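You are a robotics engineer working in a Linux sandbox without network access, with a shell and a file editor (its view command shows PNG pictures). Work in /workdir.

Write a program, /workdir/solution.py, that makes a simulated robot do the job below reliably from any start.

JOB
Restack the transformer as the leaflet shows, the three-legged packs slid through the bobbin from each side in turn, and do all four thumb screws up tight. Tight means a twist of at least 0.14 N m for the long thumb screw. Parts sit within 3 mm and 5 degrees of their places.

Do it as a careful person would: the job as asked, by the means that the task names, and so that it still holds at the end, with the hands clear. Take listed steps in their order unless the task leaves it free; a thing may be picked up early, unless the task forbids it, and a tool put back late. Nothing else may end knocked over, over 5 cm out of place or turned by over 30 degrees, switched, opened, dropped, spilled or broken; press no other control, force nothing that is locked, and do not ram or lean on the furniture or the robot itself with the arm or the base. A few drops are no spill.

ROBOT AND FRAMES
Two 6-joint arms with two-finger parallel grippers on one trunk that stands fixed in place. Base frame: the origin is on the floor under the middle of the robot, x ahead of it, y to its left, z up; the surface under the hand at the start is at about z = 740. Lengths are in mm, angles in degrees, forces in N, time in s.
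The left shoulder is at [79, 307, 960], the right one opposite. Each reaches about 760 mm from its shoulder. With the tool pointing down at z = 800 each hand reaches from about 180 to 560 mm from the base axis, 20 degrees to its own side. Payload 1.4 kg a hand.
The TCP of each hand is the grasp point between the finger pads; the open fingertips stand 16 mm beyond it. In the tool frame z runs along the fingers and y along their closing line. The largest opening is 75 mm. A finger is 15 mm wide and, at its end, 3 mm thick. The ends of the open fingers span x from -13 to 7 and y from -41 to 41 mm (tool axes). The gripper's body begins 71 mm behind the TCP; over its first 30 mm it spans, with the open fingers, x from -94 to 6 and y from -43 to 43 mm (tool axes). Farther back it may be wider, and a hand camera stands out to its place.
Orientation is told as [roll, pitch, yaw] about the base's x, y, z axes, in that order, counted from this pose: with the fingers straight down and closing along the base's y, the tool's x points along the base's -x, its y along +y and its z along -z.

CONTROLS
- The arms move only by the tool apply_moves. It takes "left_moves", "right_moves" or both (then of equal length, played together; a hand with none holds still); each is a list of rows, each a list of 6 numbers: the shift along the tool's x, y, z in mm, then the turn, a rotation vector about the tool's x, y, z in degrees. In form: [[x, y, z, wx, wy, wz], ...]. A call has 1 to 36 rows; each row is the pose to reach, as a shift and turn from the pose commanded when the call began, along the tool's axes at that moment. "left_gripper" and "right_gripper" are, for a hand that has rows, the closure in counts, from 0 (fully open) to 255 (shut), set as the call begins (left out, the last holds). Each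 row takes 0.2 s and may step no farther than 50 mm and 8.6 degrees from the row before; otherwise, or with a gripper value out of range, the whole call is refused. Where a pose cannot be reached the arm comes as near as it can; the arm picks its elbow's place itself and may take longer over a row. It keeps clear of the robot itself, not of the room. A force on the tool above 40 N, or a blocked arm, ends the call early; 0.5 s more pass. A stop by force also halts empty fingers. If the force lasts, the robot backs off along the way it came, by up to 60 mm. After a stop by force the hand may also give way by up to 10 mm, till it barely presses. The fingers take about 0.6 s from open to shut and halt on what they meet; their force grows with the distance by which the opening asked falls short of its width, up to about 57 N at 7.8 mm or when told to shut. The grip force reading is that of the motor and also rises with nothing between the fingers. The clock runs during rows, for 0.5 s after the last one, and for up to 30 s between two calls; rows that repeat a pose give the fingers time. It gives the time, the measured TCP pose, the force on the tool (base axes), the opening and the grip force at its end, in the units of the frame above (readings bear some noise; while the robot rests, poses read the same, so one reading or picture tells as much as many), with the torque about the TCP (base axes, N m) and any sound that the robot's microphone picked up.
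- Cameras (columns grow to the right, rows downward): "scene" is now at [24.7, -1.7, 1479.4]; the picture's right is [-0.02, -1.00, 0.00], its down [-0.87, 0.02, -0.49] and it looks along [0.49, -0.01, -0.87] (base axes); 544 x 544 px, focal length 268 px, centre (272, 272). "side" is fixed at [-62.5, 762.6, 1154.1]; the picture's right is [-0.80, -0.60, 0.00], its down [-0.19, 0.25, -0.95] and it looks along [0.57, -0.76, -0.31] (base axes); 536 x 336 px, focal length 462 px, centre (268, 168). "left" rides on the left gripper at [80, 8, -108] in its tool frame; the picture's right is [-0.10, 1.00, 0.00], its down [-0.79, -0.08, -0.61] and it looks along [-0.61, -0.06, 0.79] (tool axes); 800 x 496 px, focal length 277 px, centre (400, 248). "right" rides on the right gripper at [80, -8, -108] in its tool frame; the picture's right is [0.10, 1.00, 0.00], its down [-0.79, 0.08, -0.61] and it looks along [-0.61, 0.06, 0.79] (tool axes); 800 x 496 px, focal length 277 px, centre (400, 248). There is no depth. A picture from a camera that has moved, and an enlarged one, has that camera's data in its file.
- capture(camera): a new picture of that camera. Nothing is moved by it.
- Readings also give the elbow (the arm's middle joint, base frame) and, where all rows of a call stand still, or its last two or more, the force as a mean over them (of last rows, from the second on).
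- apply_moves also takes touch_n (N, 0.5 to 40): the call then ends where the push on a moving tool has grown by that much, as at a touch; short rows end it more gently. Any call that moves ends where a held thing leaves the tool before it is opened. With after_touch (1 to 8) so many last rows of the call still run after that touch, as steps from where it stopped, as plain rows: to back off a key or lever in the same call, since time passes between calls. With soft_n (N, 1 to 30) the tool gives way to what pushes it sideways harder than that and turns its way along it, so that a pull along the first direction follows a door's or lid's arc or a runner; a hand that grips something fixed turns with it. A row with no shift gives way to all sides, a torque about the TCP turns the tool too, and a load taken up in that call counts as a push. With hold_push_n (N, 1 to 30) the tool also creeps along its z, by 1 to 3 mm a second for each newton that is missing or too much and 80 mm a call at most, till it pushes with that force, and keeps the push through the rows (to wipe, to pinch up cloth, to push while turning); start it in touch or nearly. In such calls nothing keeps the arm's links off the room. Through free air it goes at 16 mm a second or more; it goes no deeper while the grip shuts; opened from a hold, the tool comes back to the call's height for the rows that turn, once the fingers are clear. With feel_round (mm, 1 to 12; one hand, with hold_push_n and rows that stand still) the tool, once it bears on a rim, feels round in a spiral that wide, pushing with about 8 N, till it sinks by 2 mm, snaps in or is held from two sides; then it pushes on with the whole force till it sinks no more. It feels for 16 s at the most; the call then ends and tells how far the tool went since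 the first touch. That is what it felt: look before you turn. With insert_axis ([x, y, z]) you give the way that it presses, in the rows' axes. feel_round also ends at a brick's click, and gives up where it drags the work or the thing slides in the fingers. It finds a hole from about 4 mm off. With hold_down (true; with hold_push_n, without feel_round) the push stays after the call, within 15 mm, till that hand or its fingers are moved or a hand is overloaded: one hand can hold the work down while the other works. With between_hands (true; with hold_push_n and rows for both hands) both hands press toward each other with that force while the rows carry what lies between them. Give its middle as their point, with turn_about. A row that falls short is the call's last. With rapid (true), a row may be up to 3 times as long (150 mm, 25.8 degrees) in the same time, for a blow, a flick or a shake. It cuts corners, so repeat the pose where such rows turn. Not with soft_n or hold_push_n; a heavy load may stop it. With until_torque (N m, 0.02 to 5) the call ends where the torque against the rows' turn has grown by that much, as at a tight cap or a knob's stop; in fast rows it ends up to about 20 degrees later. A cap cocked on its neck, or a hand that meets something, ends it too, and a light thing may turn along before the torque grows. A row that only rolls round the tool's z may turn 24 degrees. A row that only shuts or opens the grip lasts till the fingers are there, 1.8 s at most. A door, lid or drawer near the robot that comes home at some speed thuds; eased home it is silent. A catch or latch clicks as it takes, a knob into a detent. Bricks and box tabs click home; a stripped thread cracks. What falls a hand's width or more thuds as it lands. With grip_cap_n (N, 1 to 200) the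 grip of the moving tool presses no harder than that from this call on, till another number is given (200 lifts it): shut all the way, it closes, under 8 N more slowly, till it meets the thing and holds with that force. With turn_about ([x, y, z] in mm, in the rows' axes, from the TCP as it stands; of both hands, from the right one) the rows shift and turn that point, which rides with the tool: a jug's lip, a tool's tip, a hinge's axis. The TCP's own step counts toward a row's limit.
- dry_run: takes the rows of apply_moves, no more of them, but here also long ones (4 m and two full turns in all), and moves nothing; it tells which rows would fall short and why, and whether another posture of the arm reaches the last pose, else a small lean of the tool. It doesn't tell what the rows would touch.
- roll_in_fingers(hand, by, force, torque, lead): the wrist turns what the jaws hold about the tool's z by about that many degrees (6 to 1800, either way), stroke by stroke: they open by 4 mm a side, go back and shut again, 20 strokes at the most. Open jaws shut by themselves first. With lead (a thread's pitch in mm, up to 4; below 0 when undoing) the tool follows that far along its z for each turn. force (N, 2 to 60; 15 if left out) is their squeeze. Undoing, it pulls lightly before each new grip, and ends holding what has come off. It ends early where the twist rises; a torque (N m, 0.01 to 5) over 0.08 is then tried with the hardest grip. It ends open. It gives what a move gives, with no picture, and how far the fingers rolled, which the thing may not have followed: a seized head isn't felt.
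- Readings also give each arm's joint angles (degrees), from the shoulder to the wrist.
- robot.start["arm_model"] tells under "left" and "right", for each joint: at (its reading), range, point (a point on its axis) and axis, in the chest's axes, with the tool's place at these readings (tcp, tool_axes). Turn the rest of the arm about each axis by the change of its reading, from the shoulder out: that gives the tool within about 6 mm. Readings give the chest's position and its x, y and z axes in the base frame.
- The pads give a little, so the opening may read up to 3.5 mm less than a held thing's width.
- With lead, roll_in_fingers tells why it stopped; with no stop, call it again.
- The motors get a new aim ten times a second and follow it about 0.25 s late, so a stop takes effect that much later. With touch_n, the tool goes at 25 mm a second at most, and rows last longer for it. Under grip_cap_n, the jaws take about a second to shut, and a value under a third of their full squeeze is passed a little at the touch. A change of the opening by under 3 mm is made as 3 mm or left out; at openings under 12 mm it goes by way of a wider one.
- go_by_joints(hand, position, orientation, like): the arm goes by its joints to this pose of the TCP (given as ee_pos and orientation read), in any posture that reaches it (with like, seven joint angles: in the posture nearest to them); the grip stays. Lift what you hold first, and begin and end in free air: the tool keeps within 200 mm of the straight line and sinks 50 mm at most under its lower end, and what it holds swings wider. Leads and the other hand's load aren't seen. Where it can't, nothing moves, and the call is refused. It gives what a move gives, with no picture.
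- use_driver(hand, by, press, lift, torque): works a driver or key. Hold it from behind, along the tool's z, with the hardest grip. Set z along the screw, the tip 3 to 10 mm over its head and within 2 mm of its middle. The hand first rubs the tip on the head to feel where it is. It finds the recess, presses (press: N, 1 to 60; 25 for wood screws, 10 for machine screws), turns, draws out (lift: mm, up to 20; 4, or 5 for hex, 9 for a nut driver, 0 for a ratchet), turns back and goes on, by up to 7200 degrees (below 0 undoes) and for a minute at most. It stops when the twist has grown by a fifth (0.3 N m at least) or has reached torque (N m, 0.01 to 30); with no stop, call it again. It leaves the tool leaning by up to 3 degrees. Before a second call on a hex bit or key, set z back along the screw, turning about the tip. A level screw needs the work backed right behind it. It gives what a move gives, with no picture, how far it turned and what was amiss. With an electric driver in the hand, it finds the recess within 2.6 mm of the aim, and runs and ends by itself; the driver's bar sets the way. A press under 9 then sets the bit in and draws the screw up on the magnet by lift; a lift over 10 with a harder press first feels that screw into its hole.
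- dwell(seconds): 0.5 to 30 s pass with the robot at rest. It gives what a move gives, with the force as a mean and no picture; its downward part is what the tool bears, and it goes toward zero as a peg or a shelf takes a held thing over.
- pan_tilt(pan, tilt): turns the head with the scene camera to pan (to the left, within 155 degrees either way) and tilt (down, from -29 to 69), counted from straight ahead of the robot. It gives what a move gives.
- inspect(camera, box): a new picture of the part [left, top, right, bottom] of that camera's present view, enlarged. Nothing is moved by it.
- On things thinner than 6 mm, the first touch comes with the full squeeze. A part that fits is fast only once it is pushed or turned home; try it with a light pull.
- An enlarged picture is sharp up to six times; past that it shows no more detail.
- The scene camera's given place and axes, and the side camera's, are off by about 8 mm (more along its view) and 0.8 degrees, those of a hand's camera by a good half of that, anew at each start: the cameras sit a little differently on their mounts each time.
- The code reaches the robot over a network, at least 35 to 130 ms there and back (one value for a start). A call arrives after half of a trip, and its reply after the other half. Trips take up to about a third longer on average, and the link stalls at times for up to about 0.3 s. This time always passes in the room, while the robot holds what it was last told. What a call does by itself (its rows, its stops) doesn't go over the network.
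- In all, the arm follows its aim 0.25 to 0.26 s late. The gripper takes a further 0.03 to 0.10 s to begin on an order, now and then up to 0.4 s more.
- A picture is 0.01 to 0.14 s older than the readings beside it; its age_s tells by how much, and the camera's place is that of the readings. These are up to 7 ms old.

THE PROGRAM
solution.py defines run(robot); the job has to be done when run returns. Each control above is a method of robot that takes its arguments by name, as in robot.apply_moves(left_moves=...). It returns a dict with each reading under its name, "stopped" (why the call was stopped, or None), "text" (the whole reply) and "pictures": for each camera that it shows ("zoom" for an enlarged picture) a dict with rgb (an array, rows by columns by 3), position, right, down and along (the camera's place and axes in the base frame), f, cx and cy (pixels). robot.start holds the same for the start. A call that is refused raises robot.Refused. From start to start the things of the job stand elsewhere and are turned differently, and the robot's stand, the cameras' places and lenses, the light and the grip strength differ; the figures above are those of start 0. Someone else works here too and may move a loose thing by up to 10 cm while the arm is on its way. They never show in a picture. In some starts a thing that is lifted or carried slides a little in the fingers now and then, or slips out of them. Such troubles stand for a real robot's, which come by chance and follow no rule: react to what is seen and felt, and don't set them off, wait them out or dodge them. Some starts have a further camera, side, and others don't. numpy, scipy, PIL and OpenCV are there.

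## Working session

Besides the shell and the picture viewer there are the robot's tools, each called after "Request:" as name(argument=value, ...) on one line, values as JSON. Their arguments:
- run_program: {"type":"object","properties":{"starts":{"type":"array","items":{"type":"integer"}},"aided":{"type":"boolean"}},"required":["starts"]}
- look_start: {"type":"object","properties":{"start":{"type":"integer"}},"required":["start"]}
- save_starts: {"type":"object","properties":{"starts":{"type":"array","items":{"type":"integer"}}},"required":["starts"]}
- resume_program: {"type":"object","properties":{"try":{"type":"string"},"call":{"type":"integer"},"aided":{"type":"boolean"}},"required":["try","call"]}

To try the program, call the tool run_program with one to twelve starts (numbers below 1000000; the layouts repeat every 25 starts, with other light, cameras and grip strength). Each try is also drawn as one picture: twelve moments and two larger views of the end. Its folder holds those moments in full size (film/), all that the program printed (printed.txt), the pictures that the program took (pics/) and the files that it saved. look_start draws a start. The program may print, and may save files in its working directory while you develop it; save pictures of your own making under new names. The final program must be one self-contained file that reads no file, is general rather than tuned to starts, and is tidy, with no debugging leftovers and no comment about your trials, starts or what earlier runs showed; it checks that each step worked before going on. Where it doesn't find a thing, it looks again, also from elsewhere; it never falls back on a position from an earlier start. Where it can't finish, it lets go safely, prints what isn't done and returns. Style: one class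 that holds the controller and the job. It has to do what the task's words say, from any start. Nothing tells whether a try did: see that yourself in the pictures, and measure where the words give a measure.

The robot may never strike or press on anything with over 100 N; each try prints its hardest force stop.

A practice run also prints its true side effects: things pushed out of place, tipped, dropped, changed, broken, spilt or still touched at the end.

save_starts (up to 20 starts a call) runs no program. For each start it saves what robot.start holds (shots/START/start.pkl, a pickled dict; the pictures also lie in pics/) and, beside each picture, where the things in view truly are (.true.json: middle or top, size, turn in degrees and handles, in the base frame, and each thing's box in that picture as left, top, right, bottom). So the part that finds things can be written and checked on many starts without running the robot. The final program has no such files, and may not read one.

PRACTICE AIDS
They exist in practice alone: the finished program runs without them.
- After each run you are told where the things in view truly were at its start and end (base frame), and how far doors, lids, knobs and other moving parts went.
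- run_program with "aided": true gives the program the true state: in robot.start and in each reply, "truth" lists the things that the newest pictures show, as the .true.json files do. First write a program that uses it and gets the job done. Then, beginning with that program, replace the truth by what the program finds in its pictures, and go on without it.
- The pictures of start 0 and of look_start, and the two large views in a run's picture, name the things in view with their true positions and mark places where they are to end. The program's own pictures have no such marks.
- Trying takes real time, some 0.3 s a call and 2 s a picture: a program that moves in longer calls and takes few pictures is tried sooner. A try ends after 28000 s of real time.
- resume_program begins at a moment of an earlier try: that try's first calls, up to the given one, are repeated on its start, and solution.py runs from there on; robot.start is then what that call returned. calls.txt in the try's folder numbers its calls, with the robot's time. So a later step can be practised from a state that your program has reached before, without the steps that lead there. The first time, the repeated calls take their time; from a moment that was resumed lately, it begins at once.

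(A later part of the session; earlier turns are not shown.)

```bash
cd /workdir; cat src/job.py
```

```text
class Restacker:
    """The controller of the two arms, and the job of restacking the transformer."""

    def __init__(self, robot):
        self.robot, self.reply, self.mishaps = robot, robot.start, (RuntimeError, ValueError, robot.Refused)
        pictures = robot.start["pictures"]
        self.command = {h: read_pose(self.reply, h) for h in SIDE}
        self.in_step = {h: False for h in SIDE}
        self.mounts = {h: inv(self.command[h]) @ camera_pose(pictures[h]) for h in SIDE}
        self.lenses = {c: make_view(pictures[c], ORIGIN) for c in ("left", "right", "scene")}
        self.scene_pose = ORIGIN
        self.foot_guess = pose(None, [460, 30, TABLE_HEIGHT - TABLE_Z])
        self.errors = np.zeros(len(ERROR_SPREAD))
        self.sightings = {h: [] for h in SIDE}
        self.finger_fits = {}
        self.fix = {h: ORIGIN for h in SIDE}
        self.slack = {h: np.zeros(6) for h in SIDE}
        self.play = {h: 0.0 for h in SIDE}
        self.things, self.ghosts, self.rails, self.board, self.work = [], [], [], ORIGIN, FOOT
        self.held, self.retreat, self.ready = None, None, False

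    # ------------------------------------------------------------ where the hands truly are
    def own_errors(self, hand, errors=None):
        """Joint offsets (6), the camera mount's error (6) and the sag of the joints that bear weight (4)."""
        errors = self.errors if errors is None else errors
        return errors[6:22] if hand == "left" else errors[22:38]

    def foot_pose(self, errors=None):
        return twisted(self.foot_guess, (self.errors if errors is None else errors)[:6])

    def mount(self, hand, errors=None):
        return twisted(self.mounts[hand], self.own_errors(hand, errors)[6:12])

    def joint_errors(self, hand, q, errors=None):
        own, a = self.own_errors(hand, errors), np.radians(q)
        forearm, wrist = a[..., 1] + a[..., 2] - 0.24, a[..., 1] + a[..., 2] + a[..., 3]
        load = np.stack([np.sin(a[..., 1]) - 0.7, np.sin(forearm) - 0.9, np.sin(wrist), np.cos(a[..., 4])], -1)
        offsets = np.zeros(np.shape(q)) + own[:6]
        offsets[..., 1:5] += own[12:16] * load
        return offsets

    def modelled(self, hand, q, errors=None):
        """The tool's pose in the work's frame at these joint readings."""
        return inv(self.foot_pose(errors)) @ forward(hand, q + self.joint_errors(hand, q, errors))

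    def joints(self, hand):
        """The joint readings, the first with its gear's play taken up."""
        return inverse(hand, read_pose(self.reply, hand)) + [self.play[hand], 0, 0, 0, 0, 0]

    def tool_pose(self, hand):
        return self.fix[hand] @ self.modelled(hand, self.joints(hand))

    def joints_for(self, hand, T):
        q = inverse(hand, self.foot_pose() @ inv(self.fix[hand]) @ T)
        return q - self.joint_errors(hand, q)

    def opening(self, hand):
        return self.reply[hand + "_opening"]

    def calibrate(self):
        """Solves for the arms' and cameras' errors from all sightings of the foot and of the fingers."""
        def misses(errors):
            out = [errors / ERROR_SPREAD]
            for hand, seen in self.sightings.items():
                if seen:
                    T = self.modelled(hand, np.array([s["q"] for s in seen]), errors) @ self.mount(hand, errors)
                    T = T @ np.array([s["foot"] for s in seen])
                    out.append(np.einsum("nij,nj->ni", np.array([s["weight"] for s in seen]), np.c_[T[:, :3, 3], rotvec(T)]).ravel())
                if hand in self.finger_fits:
                    tool_in_camera, weight = self.finger_fits[hand]
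                    out.append(weight @ twist(self.mount(hand, errors) @ tool_in_camera, ORIGIN))
            return np.concatenate(out)

        for step in range(3):
            r = misses(self.errors)
            J = np.array([misses(self.errors + 1e-3 * e) - r for e in np.eye(len(self.errors))]).T / 1e-3
            w = np.ones(len(r)) if step == 0 else 1 / np.sqrt(1 + (r / 2) ** 2)
            w[:len(self.errors)] = 1
            self.errors = self.errors - np.linalg.solve(J.T @ (J * w[:, None]), J.T @ (w * r))
        self.fix = {h: ORIGIN for h in SIDE}

    def add_sighting(self, hand, view, fit):
        q = self.joints(hand)
        T = self.modelled(hand, q + np.vstack([np.zeros(6), np.diag(JOINT_PLAY)]))
        T = T[1:] @ inv(T[0])
        play = np.c_[T[:, :3, 3], rotvec(T)]
        spread = np.linalg.inv(fit["info"]) + play.T @ play + np.diag([0.15, 0.15, 0.15, 0.05, 0.05, 0.05]) ** 2
        self.sightings[hand].append({"q": q, "foot": inv(view["T"]) @ fit["T"], "weight": np.linalg.cholesky(np.linalg.inv(spread)).T})
        self.calibrate()

    # ------------------------------------------------------------ motion
    def send(self, hand, angles, **options):
        """Plays rows of joint commands; tells whether all of them were played."""
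        commands, link, speed = [self.command[hand]], self.joints(hand)[0], 0.0
        for q in np.clip(angles, LIMITS[:, 0] + 2, LIMITS[:, 1]):
            start, end = commands[-1], forward(hand, q)
            d = twist(end, start)
            n = int(max(np.linalg.norm(d[:3]) / 49, np.linalg.norm(d[3:]) / 8.55) / (3 if options.get("rapid") else 1)) + 1
            commands += [between(start, end, k / n) for k in range(1, n + 1)]
            moved = np.clip(link, q[0] - LAG[0], q[0] + LAG[0]) - link
            link, speed = link + moved, moved if abs(moved) > 0.01 else speed
        link += 2 * BACKLASH * np.sign(speed) * np.clip(2 * abs(speed) - 0.8, 0, 1)
        for i in range(1, len(commands), 36):
            back = inv(self.command[hand])
            rows = [[float(v) for v in twist(back @ T, ORIGIN)] for T in commands[i:i + 36]]
            self.reply = self.robot.apply_moves(**{hand + "_moves": rows}, **options)
            self.command[hand] = commands[i:i + 36][-1]
            if self.reply["stopped"] or "out of reach" in self.reply["text"]:
                log('STOP', self.reply["stopped"], self.reply["text"][:300].replace('\n', ' | '), np.round(self.joints(hand)))  #D
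                self.command[hand], self.in_step[hand], self.play[hand] = read_pose(self.reply, hand), False, 0.0
                return False
        self.play[hand] = float(np.clip(link - inverse(hand, read_pose(self.reply, hand))[0], -BACKLASH, BACKLASH))
        return True

    def follow(self, hand, path, **options):
        """Leads the joints through the readings, each commanded ahead by as much as friction holds it back."""
        if (path[-1] < LIMITS[:, 0] + 2).any() or (path[-1] > LIMITS[:, 1]).any():
            raise RuntimeError("a pose is out of the %s arm's reach" % hand)
        angles, q = [], self.joints(hand)
        lead = np.clip(inverse(hand, self.command[hand]) - self.slack[hand] - q, -LAG, LAG)
        for goal in path:
            lead, q = np.clip(lead + 10 * (goal - q), -LAG, LAG), goal
            angles.append(q + lead + self.slack[hand])
        return self.send(hand, angles, **options)

    def glide(self, hand, *poses, step=12.0, **options):
        """Moves the tool through the poses on straight lines."""
        path = [self.tool_pose(hand)]
        for end in poses:
            start = path[-1]
            d = twist(end, start)
            n = int(max(np.linalg.norm(d[:3]) / step, np.linalg.norm(d[3:]) / 8)) + 1
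            path += [between(start, end, k / n) for k in range(1, n + 1)]
        if not self.follow(hand, self.joints_for(hand, np.array(path[1:])), **options):
            raise RuntimeError("the %s arm was stopped: %s" % (hand, self.reply["stopped"]))

    def resume_step(self, hand):
        """Gives the arm an absolute command, so that the commanded pose is known again."""
        if not self.in_step[hand]:
            T = read_pose(self.reply, hand)
            try:
                self.reply = self.robot.go_by_joints(hand=hand, position=self.reply[hand + "_ee_pos"],
                                                     orientation=self.reply[hand + "_orientation"])
            except self.robot.Refused:
                log('REFUSED resume')  #D
                return
            self.command[hand], self.in_step[hand] = T, True

    def swing(self, hand, *joint_goals):
        """Moves the joints evenly through the given readings."""
        path = [self.joints(hand)]
        for goal in joint_goals:
            T = forward(hand, np.linspace(path[-1], goal, 21))
            shift = np.linalg.norm(np.diff(T[:, :3, 3], axis=0), axis=1).max()
            angle = np.linalg.norm(rotvec(T[1:] @ np.linalg.inv(T[:-1])), axis=1).max()
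            n = int(20 * max(shift / (30 if self.holds(hand) else 45), angle / 8.2)) + 1
            path += list(np.linspace(path[-1], goal, n + 1)[1:])
        self.slack[hand] = np.zeros(6)
        if not self.follow(hand, path[1:] + path[-1:]):
            raise RuntimeError("the %s arm was stopped: %s" % (hand, self.reply["stopped"]))

    def miss(self, hand, T, marks):
        """How far, along each axis, the tool's marks are at the most from where T puts them."""
        return np.abs(move(T, marks) - move(self.tool_pose(hand), marks)).max(0)

    def learn(self, hand, T):
        """Corrects the later commands by the miss of a move to T; a small miss is mostly chance."""
        size = np.linalg.norm(twist(T, self.tool_pose(hand))) ** 2
        change = 0.8 * size / (size + 0.6) * (self.joints_for(hand, T) - self.joints(hand))
        self.slack[hand] = np.clip(self.slack[hand] + change, -SLACK_LIMIT, SLACK_LIMIT)

    def approach(self, hand, T, run_up, tolerance, marks=FINGER_MARKS, tries=4):
        """Comes to a pose from one side, anew till the tool's marks rest within the tolerance; tells whether they do."""
        start = shifted(T, run_up)
        for attempt in range(tries):
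            self.glide(hand, start, start, between(start, T, 0.4), between(start, T, 0.75), T)
            self.learn(hand, T)
            if (self.miss(hand, T, marks) < tolerance).all():
                return True
        return False

    def jaws(self, hand, opening, rows=None, **options):
        """Opens or shuts the fingers, the joints commanded to where they rest."""
        rows = rows or 1 + int(abs(opening - self.opening(hand)) / 25)
        self.send(hand, [self.joints(hand) + self.slack[hand]] * rows, **closure(hand, opening), **options)
        return self.opening(hand)

    # ------------------------------------------------------------ room to move
    def holds(self, hand):
        return self.held is not None and self.held["hand"] == hand

    def hand_items(self, hand, T=None):
        """The hand's shape and that of its load, with their poses."""
        T = self.tool_pose(hand) if T is None else T
        load = [(self.held["kind"], T @ self.held["grip"])] if self.holds(hand) else []
        return [(hand_shape(round(self.opening(hand))), T)] + load

    def arm_points(self, hand, q):
        links = move(inv(self.foot_pose()), forward(hand, q, links=True))
        return np.vstack([np.linspace(a, b, 6) for a, b in zip(links[1:], links[2:])])

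    def arm_solids(self, hand, T):
        """The solids of the hand, its fingers near shut, and of its arm, with the tool at T."""
        links = [(corners + p, planes - np.outer(planes[:, :3] @ p, [0, 0, 0, 1]))
                 for p in self.arm_points(hand, self.joints_for(hand, T)) for corners, planes in LINK["solids"]]
        return moved_solids(T, hand_shape(HEAD_WIDTH)["solids"]) + links

    def pose_of(self, thing):
        return self.tool_pose(thing["hand"]) @ thing["grip"] if thing is self.held else thing["T"]

    def items(self, *without):
        return [(t["kind"], self.pose_of(t)) for t in self.things if not any(t is other for other in without)]

    def surroundings(self, hand=None, without=None):
        """All that a hand must keep off, the other arm too if the hand is named; the floors count a little lower than they are."""
        farthest = max([LEAFLET_X - 10] + [move(inv(self.board) @ T, model["points"])[:, 0].max() for model, T in self.items(self.held)])
        items = [(model, lifted(self.board, -1.0)) for model in (TABLE, FIXTURE)] + [(LEAFLET, self.board @ pose(None, (farthest + 10 - LEAFLET_X, 0, 0)))]
        items += [(self.work, ORIGIN), (MAST, inv(self.foot_pose()))] + self.rails + self.items(without, self.held)
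        if hand:
            other = OTHER[hand]
            items += self.hand_items(other) + [(LINK, pose(None, p)) for p in self.arm_points(other, self.joints(other))]
        return bulk(items)

    def room_at(self, hand, body, T, world, far=15.0):
        """The clearance of the hand and the arm with the tool at T."""
        arm = gap(self.arm_points(hand, self.joints_for(hand, T)), world, 45 + far) - 45
        return min(clearance(body, T, world, far), arm)

    def within_reach(self, hand, T, inward=0):
        """The joints for a pose, which is drawn toward the shoulder and turned as far as the arm needs."""
        back = unit(np.r_[move(inv(self.foot_pose()), [60, 300 * SIDE[hand], 0])[:2] - T[:2, 3], 0])
        q = self.joints_for(hand, np.array([shifted(T, d * back) for d in range(inward, inward + 150, 2)]))
        return np.clip(q[np.argmax(q[:, 2] > 25)], LIMITS[:, 0] + 4, LIMITS[:, 1] - 2)

    def glide_near(self, hand, T, step):
        """Moves the tool to a pose, or as near to it as the arm reaches."""
        self.glide(hand, self.fix[hand] @ self.modelled(hand, self.within_reach(hand, T)), step=step)

    def route(self, hand, goal, margin):
        """Joint goals that lead to the goal's readings over all obstacles."""
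        world, body = self.surroundings(hand), bulk(self.hand_items(hand, ORIGIN))
        ends = [self.joints(hand), goal]
        poses = [self.fix[hand] @ self.modelled(hand, q) for q in ends]
        needs = [min(margin, clearance(body, T, world, margin) - 1.5) for T in poses]
        best = None
        for height, inward in ((-99, 0), (50, 0), (80, 0), (110, 0), (140, 30), (180, 60), (220, 120)):
            path = list(ends)
            for T in poses:
                if T[2, 3] < height - 10:
                    path.insert(len(path) - 1, self.within_reach(hand, lifted(T, height - T[2, 3]), inward))
            steps = np.vstack([np.linspace(a, b, int(np.abs(b - a).max() / 4 + np.abs(b - a)[:3].max() / 2) + 2) for a, b in zip(path, path[1:])])
            worst = margin
            for q, T in zip(steps, self.fix[hand] @ self.modelled(hand, steps)):
                need = min([margin] + [n + 0.15 * np.linalg.norm(twist(T, end)) for n, end in zip(needs, poses)])
                worst = min(worst, clearance(body, T, world, margin) - need, gap(self.arm_points(hand, q), world, 60) - 45, trunk_gap(q) - 10)
                if best and worst < best[0]:
                    break
            if best is None or worst > best[0]:
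                best = worst, path[1:]
            if worst >= 0:
                break
        if best[0] < -0.7 * margin:
< truncated lines 265-309 >
...ard, [(x, y, BOARD_Z) for x in (TABLE_EDGE_X, LEAFLET_X + 55) for y in (-490, 490)]))[0]
        low, high = np.clip(uv.min(0), 0, 544), np.clip(uv.max(0), 0, 544)
        counts = np.ceil((high - low) / 105).astype(int)
        size = int(((high - low) / counts).max())
        left, top = np.clip((low + high - counts * size) / 2, 0, 544 - counts * size).astype(int).tolist()
        tiles = [[self.robot.inspect(camera="scene", box=[u, v, u + size, v + size])["pictures"]["zoom"]
                  for u in range(left, left + counts[0] * size, size)] for v in range(top, top + counts[1] * size, size)]
        whole = dict(tiles[0][0], rgb=np.vstack([np.hstack([tile["rgb"] for tile in row]) for row in tiles]))
        return make_view(whole, self.scene_pose, self.cover("scene"))

    def viewpoints(self, hand, target, distances, heights=(35, 50, 65, 80)):
        """Reachable tool poses from which the hand's camera looks at the target past its fingers."""
        poses = []
        for height in heights:
            for heading in range(0, 360, 20):
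                towards = turn("z", heading) @ turn("y", height)
                for spin in (0, 45, -45, 90, -90):
                    R = towards @ turn("x", spin) @ turn("y", -76) @ DOWN
                    poses += [pose(R, target - d * towards[:, 0] - R @ self.mount(hand)[:3, 3]) for d in distances]
        poses = np.array(poses)
        q = self.joints_for(hand, poses)
        return poses[reserve(q) > 6], q[reserve(q) > 6]

    def viewpoint(self, hand, points, cost, distances=(190, 240), blockers=(), margin=20.0, heights=(35, 50, 65, 80)):
        """The cheapest free pose for a look at the points; cost takes the sight line's direction and the joint angles."""
        target = points.mean(0)
        world, body = self.surroundings(hand), bulk(self.hand_items(hand, ORIGIN))
        poses, q = self.viewpoints(hand, target, distances, heights)
        eyes = (poses @ self.mount(hand))[:, :3, 3]
        costs = np.array([cost(unit(target - eye), angles) + np.linalg.norm(target - eye) / 200 for eye, angles in zip(eyes, q)])
        best, choice = np.inf, None
        for i in np.argsort(costs):
            if costs[i] >= best:
                break
            total = costs[i] + 8 * hidden(points, eyes[i], in_line(blockers, eyes[i], target, 50)).mean()
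            if total < best and self.room_at(hand, body, poses[i], world, margin) > margin - 0.01:
                best, choice = total, poses[i]
        return choice

    def part_solids(self, *without):
        return [s for model, T in self.items(*without) for s in moved_solids(T, model["solids"])]

    def fixed_solids(self):
        return self.work["solids"] + moved_solids(self.board, RACK_SHAPE["solids"])

    def known_solids(self, without=None):
        return self.fixed_solids() + self.part_solids(without)

    def fit_foot(self, view, radius):
        """Where the foot shows in the view, at most radius mm from where it should; once all the screws are in, they help."""
        view, screws = crop(view, ORIGIN[:3, 3], 130, self.part_solids()), self.placed(SCREW)
        model = joined([(STACK, ORIGIN)] + [(SCREW, t["T"]) for t in screws], view, ORIGIN) if len(screws) == SCREW["count"] else self.work
        spread = np.array([0.5, 0.5, 0.5, 0.12, 0.12, 0.15]) * radius
        guesses = [ORIGIN]
        if radius > 12:
            guesses = [pose(turn("z", yaw), step * unit(view["T"][:3, 3])) for yaw in (-6, -3, 0, 3, 6) for step in (-12, 0, 12)]
        starts = search(model, guesses, view, radius, grain=1.0 if radius > 12 else 0.6, keep=3 if radius > 12 else 1)
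        reaches = (3, 2, 1.5, 1, 0.6, 0.4, 0.3) if radius > 5 else (1.5, 1, 0.6, 0.4, 0.3)
        fits = [refine(model, T, [view], spread, ORIGIN, reaches) for T in starts + ([ORIGIN] if radius < 12 else [])]
        return max(fits, key=lambda fit: fit["match"], default={"match": 0.0, "count": 0, "T": ORIGIN})

    def fit_foot_on_board(self, view, guesses, radius):
        """Where the foot stands near the guesses, in a view of the scene camera."""
        view = crop(view, guesses[0][:3, 3], 130 + radius, self.part_solids())
        fits = [refine(self.work, T, [view], (3, 3, 0.3, 0.05, 0.05, 1.5), None, (3, 2, 1.2, 0.8, 0.6))
                for T in guesses[:1] + search(self.work, guesses, view, radius, True, 0.8, 2)]
        return max(fits, key=lambda fit: evidence(fit) - min(15, 4 * np.linalg.norm(fit["T"][:3, 3] - guesses[0][:3, 3])))

    def follow_foot(self, view):
        """Takes the work's frame along if the foot has been shifted on the board."""
        fit = self.fit_foot_on_board(view, [pose(turn("z", yaw)) for yaw in (0, 4, -4)], 10)
        for uv in () if trusted(fit) else blobs(view, "blue", 110, ORIGIN[:3, 3])[:2]:
            place = on_level(view, uv, PLATE_Z) * [1, 1, 0]
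            fit = max(fit, self.fit_foot_on_board(view, [pose(turn("z", yaw), place) for yaw in range(-40, 41, 4)], 65), key=evidence)
        log('  foot', round(fit["match"], 2), fit["count"], twist(fit["T"], ORIGIN))  #D
        x, y, _, _, _, yaw = twist(fit["T"], ORIGIN)
        if trusted(fit) and np.linalg.norm([x, y, 1.5 * yaw]) > 1.8:
            shift = pose(turn("z", yaw), (x, y, 0))
            self.foot_guess = twisted(self.foot_pose() @ shift, -self.errors[:6])
            self.scene_pose, self.board, self.fix = inv(shift) @ self.scene_pose, inv(shift) @ self.board, {h: ORIGIN for h in SIDE}
            self.rails = [(model, inv(shift) @ T) for model, T in self.rails]
            for thing in self.things:
                thing["T"] = thing["T"] if thing["placed"] else inv(shift) @ thing["T"]
            view["T"], view["cover"] = self.scene_pose, self.cover("scene")

    def anchor(self, hand, view, T):
        """Corrects the hand's pose, and the view's, by the pose T at which the work was seen."""
        self.fix[hand] = inv(T) @ self.fix[hand]
        view["T"], view["cover"] = self.eye(hand), self.cover(hand)

    def find_foot(self):
        """Finds the foot with the scene camera, which sets the work's frame."""
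        for pan, tilt in ((0, 58), (12, 52), (-12, 64)):
            self.reply = self.robot.pan_tilt(pan=pan, tilt=tilt)
            picture = self.robot.capture(camera="scene")["pictures"]["scene"]
            camera = camera_pose(picture)
            whole = make_view(picture, camera)
            for uv in blobs(whole, "blue", 110, self.foot_guess[:3, 3])[:4]:
                place = on_level(whole, uv, TABLE_HEIGHT - TABLE_Z + PLATE_Z) - [0, 0, PLATE_Z]
                self.scene_pose = inv(pose(None, place)) @ camera
                view = dict(self.picture("scene", FOOT["points"], 75), cover=[])
                starts = search(FOOT, [pose(turn("z", yaw)) for yaw in range(-12, 13, 4)], view, 70, grain=1.2, keep=4)
                fit = max((refine(FOOT, T, [view], (20, 20, 20, 0.6, 0.6, 2), None, (3, 2, 1.5, 1, 0.6, 0.4)) for T in starts),
                          key=lambda item: item["match"], default={"match": 0.0})
                log('foot', place, fit["match"])  #D
                if fit["match"] > 0.55:
                    self.scene_pose = inv(fit["T"]) @ self.scene_pose
                    middle = project(whole, place + fit["T"][:3, 3])[0]
                    self.foot_guess = pose(turn("z", rotvec(fit["T"])[2]), on_level(whole, middle, place[2]))
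                    return
        raise RuntimeError("the transformer's foot was not found")

    def survey(self):
        """Looks over the whole board with the scene camera, the arms out of the way."""
        self.park_both()
        view = self.overview()
        self.follow_foot(view)
        self.notice(view, 6, KINDS)

    def settled(self, kind, T, view):
        """A part's seen pose, right way up and moved along the line of sight till it rests on its floor or its rails."""
        T = max((T @ twin for twin in kind["twins"]), key=lambda twin: round(twin[2, 2], 3))
        floors = floor_height(move(T, kind["points"]), self.board, 1.5)
        if kind["rails"] and T[2, 2] > 0.98 and np.ptp(floors) == 0:
            T = pose(turn("z", bearing(T[:3, 0])), T[:3, 3])
        height, ray = (move(T, kind["points"])[:, 2] - floors).min(), unit(T[:3, 3] - view["T"][:3, 3])
        if kind["rails"] and (height > RAIL_HEIGHT / 2 or not self.rails or any(np.linalg.norm((T - R)[:2, 3]) < 8 for _, R in self.rails)):
            height -= RAIL_HEIGHT
        return shifted(T, ray * height / max(-ray[2], 0.5)) if abs(height) < 6 else T

    def refit(self, thing, view, radius):
        """The score and the pose of a loose part's fit near its known pose."""
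        kind, T = thing["kind"], thing["T"]
        guesses = [pose(turn("z", yaw) @ T[:3, :3], T[:3, 3]) for yaw in ((-7, -3, 0, 3, 7) if radius > 6 else (-2.5, 0, 2.5))]
        tilt = 0.5 if kind["rails"] and T[2, 2] == 1 else 5.0
        fit = fit_part(kind, guesses, crop(view, T[:3, 3], 75 + radius, self.known_solids(thing)), radius, (4, 4, 2, tilt, tilt, 8), keep=3)
        log('  refit', kind["name"], round(fit["score"], 2), fit["count"], twist(fit.get("T", T), T))  #D
        return fit["score"], self.settled(kind, fit.get("T", T), view)

    def in_view(self, thing, view):
        """The share of the part that the view should show."""
        points = move(thing["T"], thing["kind"]["points"][::4])
        uv, depth = project(view, points)
        inside = (depth > 20) & (uv > 0).all(1) & (uv < view["rgb"].shape[1::-1]).all(1)
        blockers = in_line(view["cover"] + self.known_solids(thing), view["T"][:3, 3], thing["T"][:3, 3], 65)
        return float((inside & ~hidden(points, view["T"][:3, 3], blockers)).mean())

    def missing(self, kind):
        return 0 if self.work is STACK and kind["rails"] else kind["count"] - sum(t["kind"] is kind for t in self.things)

    def notice(self, view, radius, kinds):
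        """Brings the list of loose parts up to date with a view."""
        for thing in [t for t in self.things if not t["placed"] and t is not self.held]:
            share = self.in_view(thing, view)
            if share > 0.45:
                score, T = self.refit(thing, view, radius)
                if score > LIKELY:
                    thing["T"] = T
                elif share > 0.75:
                    self.things = [t for t in self.things if t is not thing]
        self.discover(view, kinds)

    def discover(self, view, kinds):
        """Lists the missing parts that a view shows; a place where a part was sought in vain counts for less."""
        for kind in kinds:
            for fit in find_parts(kind, view, self.known_solids(), self.missing(kind), self.board) if self.missing(kind) else ():
                T = self.settled(kind, fit["T"], view)
                doubt = sum(np.linalg.norm(T[:3, 3] - place) < 15 for place in self.ghosts)
                overlap = -gap(move(T, kind["points"]), bulk([(self.work, ORIGIN), (RACK_SHAPE, self.board)] + self.items()), 1)
                log('  found', kind["name"], round(fit["score"], 2), twist(T, ORIGIN), doubt, round(overlap, 1), self.missing(kind))  #D
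                if self.missing(kind) and fit["score"] - 0.15 * doubt > LIKELY and overlap < 1.8:
                    self.things.append({"kind": kind, "T": T, "placed": False})
        keep(self, view, 'notice')  #D

    def calibrate_fingers(self, hand):
        """Finds the fingers in their own camera's pictures, at two openings."""
        T, known = ORIGIN, np.diag(1 / np.array([6, 6, 8, 0.7, 0.7, 0.7]) ** 2)
        for opening in (40, 75):
            outline = finger_outline(self.jaws(hand, opening, 4))
            view = self.picture(hand, move(self.tool_pose(hand), outline["points"]), 14)
            view["T"], view["cover"] = self.mount(hand), []
            starts = [T]
            if opening < 75:
                starts = search(outline, [pose(None, step * unit(view["T"][:3, 3])) for step in (-10, -5, 0, 5, 10)], view, 14, keep=4)
            fit = max((refine(outline, start, [view], known, T, (2.5, 1.6, 1, 0.6, 0.4, 0.3)) for start in starts), key=lambda item: item["match"])
            log(hand, 'fingers', round(fit["match"], 2), twist(fit["T"], ORIGIN))  #D
            if fit["match"] < 0.45:
                return
            T, known = fit["T"], fit["info"]
        spread = np.linalg.inv(known) + np.diag([0.1, 0.1, 0.1, 0.2, 0.1, 0.1]) ** 2
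        self.finger_fits[hand] = inv(self.mount(hand)) @ T, np.linalg.cholesky(np.linalg.inv(spread)).T
        self.calibrate()

    def calibrate_arm(self, hand):
        """Looks at the foot from several postures, each as unlike the earlier ones as can be."""
        tried, frame = [], np.array([(x, y, 0.0) for x in (-30, 0, 30) for y in (-25, 0, 25)])

        def cost(direction, q):
            if not tried:
                return np.abs(q[3:] - [45, 90, 0]).sum() / 40 + abs(direction[2] + 0.85)
            strain = np.maximum(np.abs(q[3:] - [50, 90, 0]) - [45, 40, 100], 0).sum()
            return (strain - min(np.linalg.norm((q - other) * [2, 2, 1, 1, 1.3, 0.5]) for other in tried)) / 25

        while len(self.sightings[hand]) < 5 and len(tried) < 9:
            first = len(self.sightings[hand]) < 2
            T = self.viewpoint(hand, frame, cost, (240,) if first else (200,), self.part_solids(), 45 if first else 25, (50, 65, 80))
            if T is None:
                break
            self.travel(hand, T, 40 if first else 25)
            tried.append(self.joints(hand))
            if hand not in self.finger_fits:
                self.calibrate_fingers(hand)
            view = self.picture(hand, FOOT["points"], 30 if first else 10)
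            fit = self.fit_foot(view, 35 if first else 14)
            log(hand, 'sight', round(fit["match"], 2), twist(fit["T"], ORIGIN), tried[-1].round())  #D
            if fit["match"] > 0.55:
                self.add_sighting(hand, view, fit)
        if len(self.sightings[hand]) < 3:
            raise RuntimeError("the %s hand's camera doesn't find the foot" % hand)
        self.park(hand)

    def set_up(self):
        """Finds the foot, the board and the parts, and learns the errors of the arms and their cameras."""
        self.park_both()
        if not self.rails:
            self.find_foot()
            view = self.overview()
            fit = refine(joined([(FOOT, ORIGIN), (FIXTURE, ORIGIN)], view, ORIGIN), ORIGIN, [view], (2, 2, 4, 0.6, 0.6, 0.6), None, (5, 3, 2, 1.2, 0.8))
            log('survey', fit["match"], twist(fit["T"], ORIGIN))  #D
            if fit["match"] > 0.4:
                view["T"] = self.scene_pose = inv(fit["T"]) @ self.scene_pose
            self.notice(view, 6, KINDS)
            self.rails = [(t["kind"]["rails"], pose(turn("z", bearing(t["T"][:3, 0])), (*t["T"][:2, 3], BOARD_Z + 11)))
                          for t in self.things if t["kind"]["rails"]]
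        for hand in SIDE:
            self.calibrate_arm(hand)
        self.ready = True
```

```bash
cd /workdir; cat src/job2.py | head -280
```

```text
    # ------------------------------------------------------------ planning a grip
    def place_costs(self, hand, places, step):
        """The cost of each tool pose (step's poses by grips) for letting go; without end where the arm doesn't reach."""
        at_goal, at_entry = self.joints_for(hand, places), self.joints_for(hand, shifted(places, step["entry"] + 7 * step["outward"] + [0, 0, 15]))
        costs = np.maximum(strain(at_goal), strain(at_entry)) + step["costs"][:, None] - 0.7 * places[..., :3, 0] @ step["outward"]
        costs += 0.6 * (1 + places[..., 2, 2]) + np.abs(at_goal[..., 4] - 90) / 60
        if step["watched"]:
            costs += 9 * np.maximum(SIDE[hand] * places[..., 1, 2] + 0.55, 0) + 12 * np.maximum(np.abs(places[..., 2, 2]) - 0.35, 0)
        return np.where(np.minimum(reserve(at_goal), reserve(at_entry)) > 4, costs, np.inf)

    def plan(self, thing, T, step, hands=tuple(SIDE), near=None):
        """The cheapest way to take the part from T to one of the step's poses, or None."""
        x, y, _ = (inv(self.board) @ T)[:3, 3]
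        cornered = thing["kind"] is SCREW and not step["watched"] and x > RACK[0] and RACK[2] - 35 < y < RACK[3] + 35
        picks, widths, costs = grip_options(thing["kind"], T, cornered)
        goals, world, options = step["poses"], self.surroundings(without=thing), []
        if near is not None:
            costs = costs + [np.linalg.norm(twist(P, near)) / 25 for P in picks]
        for hand in hands if len(picks) and len(goals) else ():
            q = self.joints_for(hand, picks)
            able = np.flatnonzero(np.minimum(reserve(q), reserve(self.joints_for(hand, shifted(picks, 40 * way_out(picks)))) + 3) > (2 if cornered else 4))
            total = (costs + strain(q))[able] + self.place_costs(hand, goals[:, None] @ (inv(T) @ picks[able]), step) - SIDE[hand] * T[1, 3] / 800
            options += [(total[g, i], hand, able[i], g) for g, i in np.argwhere(np.isfinite(total))]

        @lru_cache(maxsize=None)
        def at_pick(hand, i):
            rooms = []
            for spare in (12, 6):
                opening = min(int(widths[i]) + spare, 75)
                room = min(self.room_at(hand, hand_bulk(opening), shifted(picks[i], d * way_out(picks[i])), world, 6) for d in (0, 14, 34))
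                rooms.append((0.4 * (6 - room) + (12 - spare) / 6 if room > 1.2 else np.inf, opening))
            return min(rooms)[0] + 1.5 * self.screened(hand, picks[i], thing["kind"], T), min(rooms)[1]

        best = None
        for cost, hand, i, g in sorted(options, key=lambda option: option[0]):
            if best and cost >= best["cost"] - 0.3:
                break
            cost += at_pick(hand, i)[0]
            if cost < (best["cost"] if best else np.inf):
                room = self.room_to_place(hand, goals[g] @ inv(T) @ picks[i], widths[i], step, world)
                if room > 1.0 and (not best or cost + 0.4 * (6 - room) < best["cost"]):
                    best = {"cost": cost + 0.4 * (6 - room), "hand": hand, "pick": picks[i], "opening": at_pick(hand, i)[1],
                            "width": widths[i], "goal": goals[g]}
        return best

    def screened(self, hand, pick, kind, T):
        """The share of a part at T that the rack or the work hides from the hand's camera over its grip."""
        eye = (shifted(pick, 30 * way_out(pick)) @ self.mount(hand))[:3, 3]
        return hidden(move(T, kind["points"][::4]), eye, self.fixed_solids()).mean()

    def room_to_place(self, hand, T, width, step, world):
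        """The hand's clearance, beyond what the step needs, as it lets go at T; none if it hides from the scene camera what that has to watch."""
        if step["watched"]:
            shank = step["poses"][0, :3, 3] - [(0, 0, depth) for depth in (40, 30, 20, 10)]
            if hidden(shank, self.scene_pose[:3, 3], self.arm_solids(hand, shifted(T, step["entry"]))).any():
                return 0.0
        room, spare, wide = 6.0, 4.0 * step["watched"], min(int(width) + step["kind"]["release"] - 1, 75)
        for opening, at in ((wide, T), (int(width), T), (int(width), shifted(T, step["entry"])), (wide, shifted(T, 20 * way_out(T)))):
            if room > 0:
                room = min(room, self.room_at(hand, hand_bulk(opening), at, world, 6 + spare) - spare)
        if step.get("deep") and room > 1.1:
            room = min(room, max(1.1, 2 + self.room_at(hand, hand_bulk(wide), lifted(T, -DEEPER), world, 6) / 1.5))
        return room

    def goal_for(self, step, otherwise=None):
        """The step's cheapest pose for the part as it is held."""
        hand, world = self.held["hand"], self.surroundings()
        places = step["poses"] @ inv(self.held["grip"])
        costs = self.place_costs(hand, places[:, None], step)[:, 0]
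        for g in np.argsort(costs)[:np.isfinite(costs).sum()]:
            if self.room_to_place(hand, places[g], self.held["width"], step, world) > 0.5:
                return step["poses"][g]
        return otherwise

    def free_spots(self, thing):
        """Clear places on the board within easy reach, one for each hand."""
        taken = bulk([(self.work, ORIGIN), (RACK_SHAPE, self.board)] + self.rails + self.items(thing))["points"][:, :2]
        spots = move(self.board, [(x, y, 0) for x in range(-125, 106, 15) for y in range(-345, 346, 15)])[:, :2]
        room = np.array([np.linalg.norm(taken - spot, axis=1).min() for spot in spots])
        middles = [move(inv(self.foot_pose()), [380, 60 * SIDE[hand], TABLE_HEIGHT])[:2] for hand in SIDE]
        return [spots[np.argmin(np.linalg.norm(spots - middle, axis=1) + 12 * np.maximum(58 - room, 0))] for middle in middles]

    def step_aside(self, thing, rests, then=None):
        """A move that lays the part on the board; each pose is priced by the move that is to follow from there.
        A straight pack or a bracket may be let go aslant, since it tips onto its broad face."""
        kind, poses, costs = thing["kind"], [], []
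        for spot in self.free_spots(thing):
            for rest, yaw in [(rest, yaw) for rest in rests for yaw in range(0, kind["period"], 30)]:
                plan = self.plan(thing, laid_down(kind, turn("z", yaw) @ rest, spot, self.board), then) if then else {"cost": 0.0}
                for slant in (0, 22, -22, 42, -42)[:5 if rest is LEVEL and kind["long_axis"] == 0 else 1] if plan else ():
                    T = laid_down(kind, turn("z", yaw) @ rest @ turn("x", slant), spot, self.board)
                    poses += [T @ twin for twin in twins_of(kind)]
                    costs += [plan["cost"] + abs(slant) / 20] * len(twins_of(kind))
        return {"kind": kind, "poses": np.array(poses), "costs": np.array(costs), "entry": np.array([0, 0, 14.0]), "outward": np.zeros(3), "watched": False}

    def choose(self, step):
        """The part to take next, its move and the plan for that: the step itself, or else a move aside that makes the step easy."""
        kind = step["kind"]
        if not self.loose(kind):
            self.search_for(kind)
        options, aside = [], step
        for rests in (None, kind["rests"][:1], kind["rests"]):
            if rests:
                aside = self.step_aside(self.loose(kind)[0], rests, aside)
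            plans = [(t, aside, self.plan(t, t["T"], aside)) for t in self.loose(kind)]
            options += [(plan["cost"] + (move_ is not step) + t.get("failures", 0), t, move_, plan) for t, move_, plan in plans if plan]
            log('  options', [round(o[0], 1) for o in options])  #D
            if options and (rests or min(option[0] for option in options) < 6):
                return min(options, key=lambda option: option[0])[1:]
        for thing in [t for t in self.things if not t["placed"] and (t["kind"] is kind or np.linalg.norm(t["T"][:2, 3]) < 95)]:
            hand = self.nearer_hand(thing["T"][:3, 3])
            if self.view_from_above(hand, move(thing["T"], thing["kind"]["points"][::4])):
                self.look_at(hand, thing, 12)
            self.look_for(hand, thing)
        raise RuntimeError("no hand can take a %s" % kind["name"])

    def nearer_hand(self, point):
        return "left" if move(self.foot_pose(), point)[1] > 0 else "right"

    def loose(self, kind):
        return [t for t in self.things if t["kind"] is kind and not t["placed"]]

    def placed(self, kind):
        return [t for t in self.things if t["kind"] is kind and t["placed"]]

    def search_for(self, kind):
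        """Looks for a missing part, with the scene camera and then with the hands' cameras."""
        self.survey()
        for spot in [(150, -220), (165, 0), (40, 0), (160, 220), (0, -380), (0, 380), (-130, -150), (-130, 150), (0, -200), (0, 200)]:
            if self.loose(kind):
                return
            points = move(self.board, [(spot[0] + x, spot[1] + y, BOARD_Z + 2) for x in (-20, 0, 20) for y in (-60, 0, 60)])
            hand = self.nearer_hand(points[4])
            if self.view_from_above(hand, points):
                self.notice(self.picture(hand, points, 70), 10, [kind])
        if not self.loose(kind):
            self.ghosts = []
            raise RuntimeError("a %s is nowhere to be seen" % kind["name"])

    # ------------------------------------------------------------ taking a part
    def sight_board(self, hand, view, place, radius):
        """Corrects the hand's pose by all that should show round a place on the board; gives the correction if it is too doubtful to make."""
        frame = pose(None, place)
        items = [(self.work, ORIGIN), (FIXTURE, self.board)] + [(m, T) for m, T in self.rails + self.items(self.held) if np.linalg.norm(T[:3, 3] - place) < 220]
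        model, spread = joined(items, view, frame), np.array([0.35, 0.35, 0.3, 0.04, 0.04, 0.05]) * radius
        starts = [frame] + search(model, [shifted(frame, k * radius * unit(view["T"][:3, 3] - place)) for k in (-0.6, -0.3, 0, 0.3, 0.6)], view, radius, keep=6)
        fit = max((refine(model, T, [view], spread, frame, (2.5, 1.6, 1.2, 0.8)) for T in starts), key=evidence)
        log('  board', round(fit["match"], 2), fit["count"], twist(fit["T"], frame))  #D
        return self.anchor(hand, view, fit["T"] @ inv(frame)) if trusted(fit) else fit["T"] @ inv(frame)

    def look_at(self, hand, thing, radius):
        """Measures a lying part, and its neighbours, with the hand's camera; tells whether it is there, or hidden as it should be."""
        view = self.picture(hand, move(thing["T"], thing["kind"]["points"]), 55)
        doubtful = self.sight_board(hand, view, thing["T"][:3, 3], radius)
        keep(self, view, 'look')  #D
        if self.in_view(thing, view) < 0.3:
            return True
        score, T = self.refit(thing, view, radius)
        if score < (LIKELY if radius > 5 else LIKELY - 0.08):
            return False
        if doubtful is not None and np.linalg.norm((doubtful @ thing["T"] - T)[:2, 3]) < 1.5:
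            self.anchor(hand, view, doubtful)
            T = self.settled(thing["kind"], inv(doubtful) @ T, view)
        thing["T"] = T
        for other in self.things if radius > 5 else ():
            if other is not thing and not other["placed"] and self.in_view(other, view) > 0.6:
                score, T = self.refit(other, view, 6)
                if score > LIKELY + 0.1:
                    other["T"] = T
        self.discover(view, [thing["kind"]] if radius > 5 else [])
        return True

    def view_from_above(self, hand, points):
        """Brings the hand's camera to where it sees the points from above; tells whether there is such a place."""
        T = self.viewpoint(hand, points, lambda direction, q: strain(q) + 3 * direction[2], (190, 240), self.fixed_solids(), 30, (50, 65, 80, 90))
        if T is not None:
            self.park(OTHER[hand])
            self.travel(hand, T, 25)
        return T is not None

    def pick(self, thing, step, plan):
        """Takes the part, looking again on the way down; gives the plan as carried out, or None."""
        hand, kind = plan["hand"], thing["kind"]
        self.park(OTHER[hand])
        if self.screened(hand, plan["pick"], kind, thing["T"]) > 0.4 and self.view_from_above(hand, move(thing["T"], kind["points"][::4])):
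            if not self.look_at(hand, thing, 12):
                return self.look_for(hand, thing)
            plan = self.plan(thing, thing["T"], step, (hand,), plan["pick"])
            if plan is None:
                return None
        self.travel(hand, shifted(plan["pick"], 42 * way_out(plan["pick"])))
        self.jaws(hand, plan["opening"])
        for height, radius in ((42, 12), (16, 4)):
            if radius < 5:
                self.approach(hand, shifted(plan["pick"], height * way_out(plan["pick"])), 8 * way_out(plan["pick"]), 2.5, tries=2)
            if not self.look_at(hand, thing, radius):
                self.withdraw(hand)
                return self.look_for(hand, thing)
            earlier, plan = plan, self.plan(thing, thing["T"], step, (hand,), plan["pick"])
            if plan is None or np.linalg.norm(twist(plan["pick"], earlier["pick"])) > (25 if radius > 5 else 12):
                return self.withdraw(hand)
            if plan["opening"] != earlier["opening"]:
                self.jaws(hand, plan["opening"])
        if not self.grasp(hand, thing, plan["pick"], plan["width"], plan["opening"]):
            return None
        self.glide_near(hand, shifted(plan["pick"], 35 * way_out(plan["pick"])), 8)
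        self.measure_grip(self.picture(hand, move(self.pose_of(thing), kind["points"]), 12))
        return plan

    def grasp(self, hand, thing, T, width, opening):
        """Brings the open fingers to T and shuts them on the part; tells whether they hold it."""
        self.approach(hand, T, 7 * way_out(T), (1.3, 1.3, 0.8), FINGER_MARKS[:2] * [1, 0.4, 1])
        log('  at pick', twist(self.tool_pose(hand), T))  #D
        grip = inv(T) @ thing["T"]
        grip[[0, 2], 3] = (inv(self.tool_pose(hand)) @ thing["T"])[[0, 2], 3]
        if thing["kind"] is SCREW and width == HEAD_HEIGHT:
            grip[:3, :3] = from_rotvec(np.degrees(np.cross(grip[:3, 2], [0, np.sign(grip[1, 2]), 0]))) @ grip[:3, :3]
        self.jaws(hand, 0, 7, grip_cap_n=thing["kind"]["force"])
        log('  gripped', self.opening(hand), self.reply[hand + "_grip_force"])  #D
        if not self.has_width(hand, width):
            self.jaws(hand, opening, 3)
            self.withdraw(hand)
            return False
        thing.update(hand=hand, grip=grip, width=width, match=0.0, placed=False)
        self.held = thing
        return True

    def has_width(self, hand, width):
        return max(width - 4, 0.25) < self.opening(hand) < width + 2.5

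    def withdraw(self, hand, height=35):
        self.resume_step(hand)
        T = self.tool_pose(hand)
        self.glide_near(hand, shifted(T, height * way_out(T)), 10)

    def look_for(self, hand, thing):
        """Forgets a part that is not where it was, and looks round for it."""
        self.things = [t for t in self.things if t is not thing]
        self.ghosts.append(thing["T"][:3, 3])
        self.notice(self.picture(hand, thing["T"][None, :3, 3], 130), 8, [thing["kind"]])

    def measure_grip(self, view):
        """Fits the held part in the view, also if it has slid in the fingers."""
        thing, kind = self.held, self.held["kind"]
        hand, T = thing["hand"], self.pose_of(thing)
        P = self.tool_pose(hand)
        views = [crop(view, T[:3, 3], 90, self.known_solids(thing))]
        axes = np.kron(np.eye(2), P[:3, :3].T)
        loose = axes.T @ np.diag(1 / np.array([4, 1, 4, 2, kind["pivot"], 2]) ** 2) @ axes
        fit = refine(kind, T, views, 16 * loose, None, (1.0, 0.6, 0.4, 0.3))

        def worth(item):
            return evidence(item) - 1.5 * twist(item["T"], T) @ loose @ twist(item["T"], T)

        if fit["match"] < 0.9 * thing["match"] or not thing["match"]:
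            pivots = [P @ grip for grip in pivoted(thing["grip"], 18 if kind["pivot"] > 4 else 0)]
            need = worth(fit) + (0.06 if thing["match"] else -0.02) * fit["count"]
            for start in [T] + search(kind, pivots, views[0], 9):
                wide = refine(kind, start, views, loose, None, (2.5, 1.6, 1.0, 0.6, 0.4, 0.3))
                if worth(wide) > need:
                    fit = max(wide, polish(kind, wide, views, loose, T), key=worth)
                    need = worth(fit)
        log('  grip', round(fit["match"], 2), fit["count"], twist(inv(P) @ fit["T"], thing["grip"]))  #D
        if fit["match"] > 0.4:
            thing["grip"], thing["match"] = inv(P) @ fit["T"], fit["match"]

    # ------------------------------------------------------------ putting a part in its place
    def sight_work(self, hand, radius):
        """A picture of the work, by which the hand's pose is corrected."""
        points = np.vstack([FOOT["points"]] + [move(self.pose_of(t), t["kind"]["points"]) for t in self.things if t["placed"] or t is self.held])
        view = self.picture(hand, points, 2 + radius)
        fit = self.fit_foot(view, radius)
        if not trusted(dict(fit, match=fit["match"] - 0.08)):
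            fit = max(fit, self.fit_foot(view, 14), key=lambda item: item["match"])
        log('  work', hand, round(fit["match"], 2), fit.get("count"), twist(fit["T"], ORIGIN))  #D
        if fit["match"] > 0.3 and np.linalg.norm(fit["T"][:3, 3]) > 1.2:
            self.anchor(hand, view, fit["T"])
            fit = self.fit_foot(view, 4)
            log('   again', round(fit["match"], 2), fit.get("count"), twist(fit["T"], ORIGIN))  #D
```

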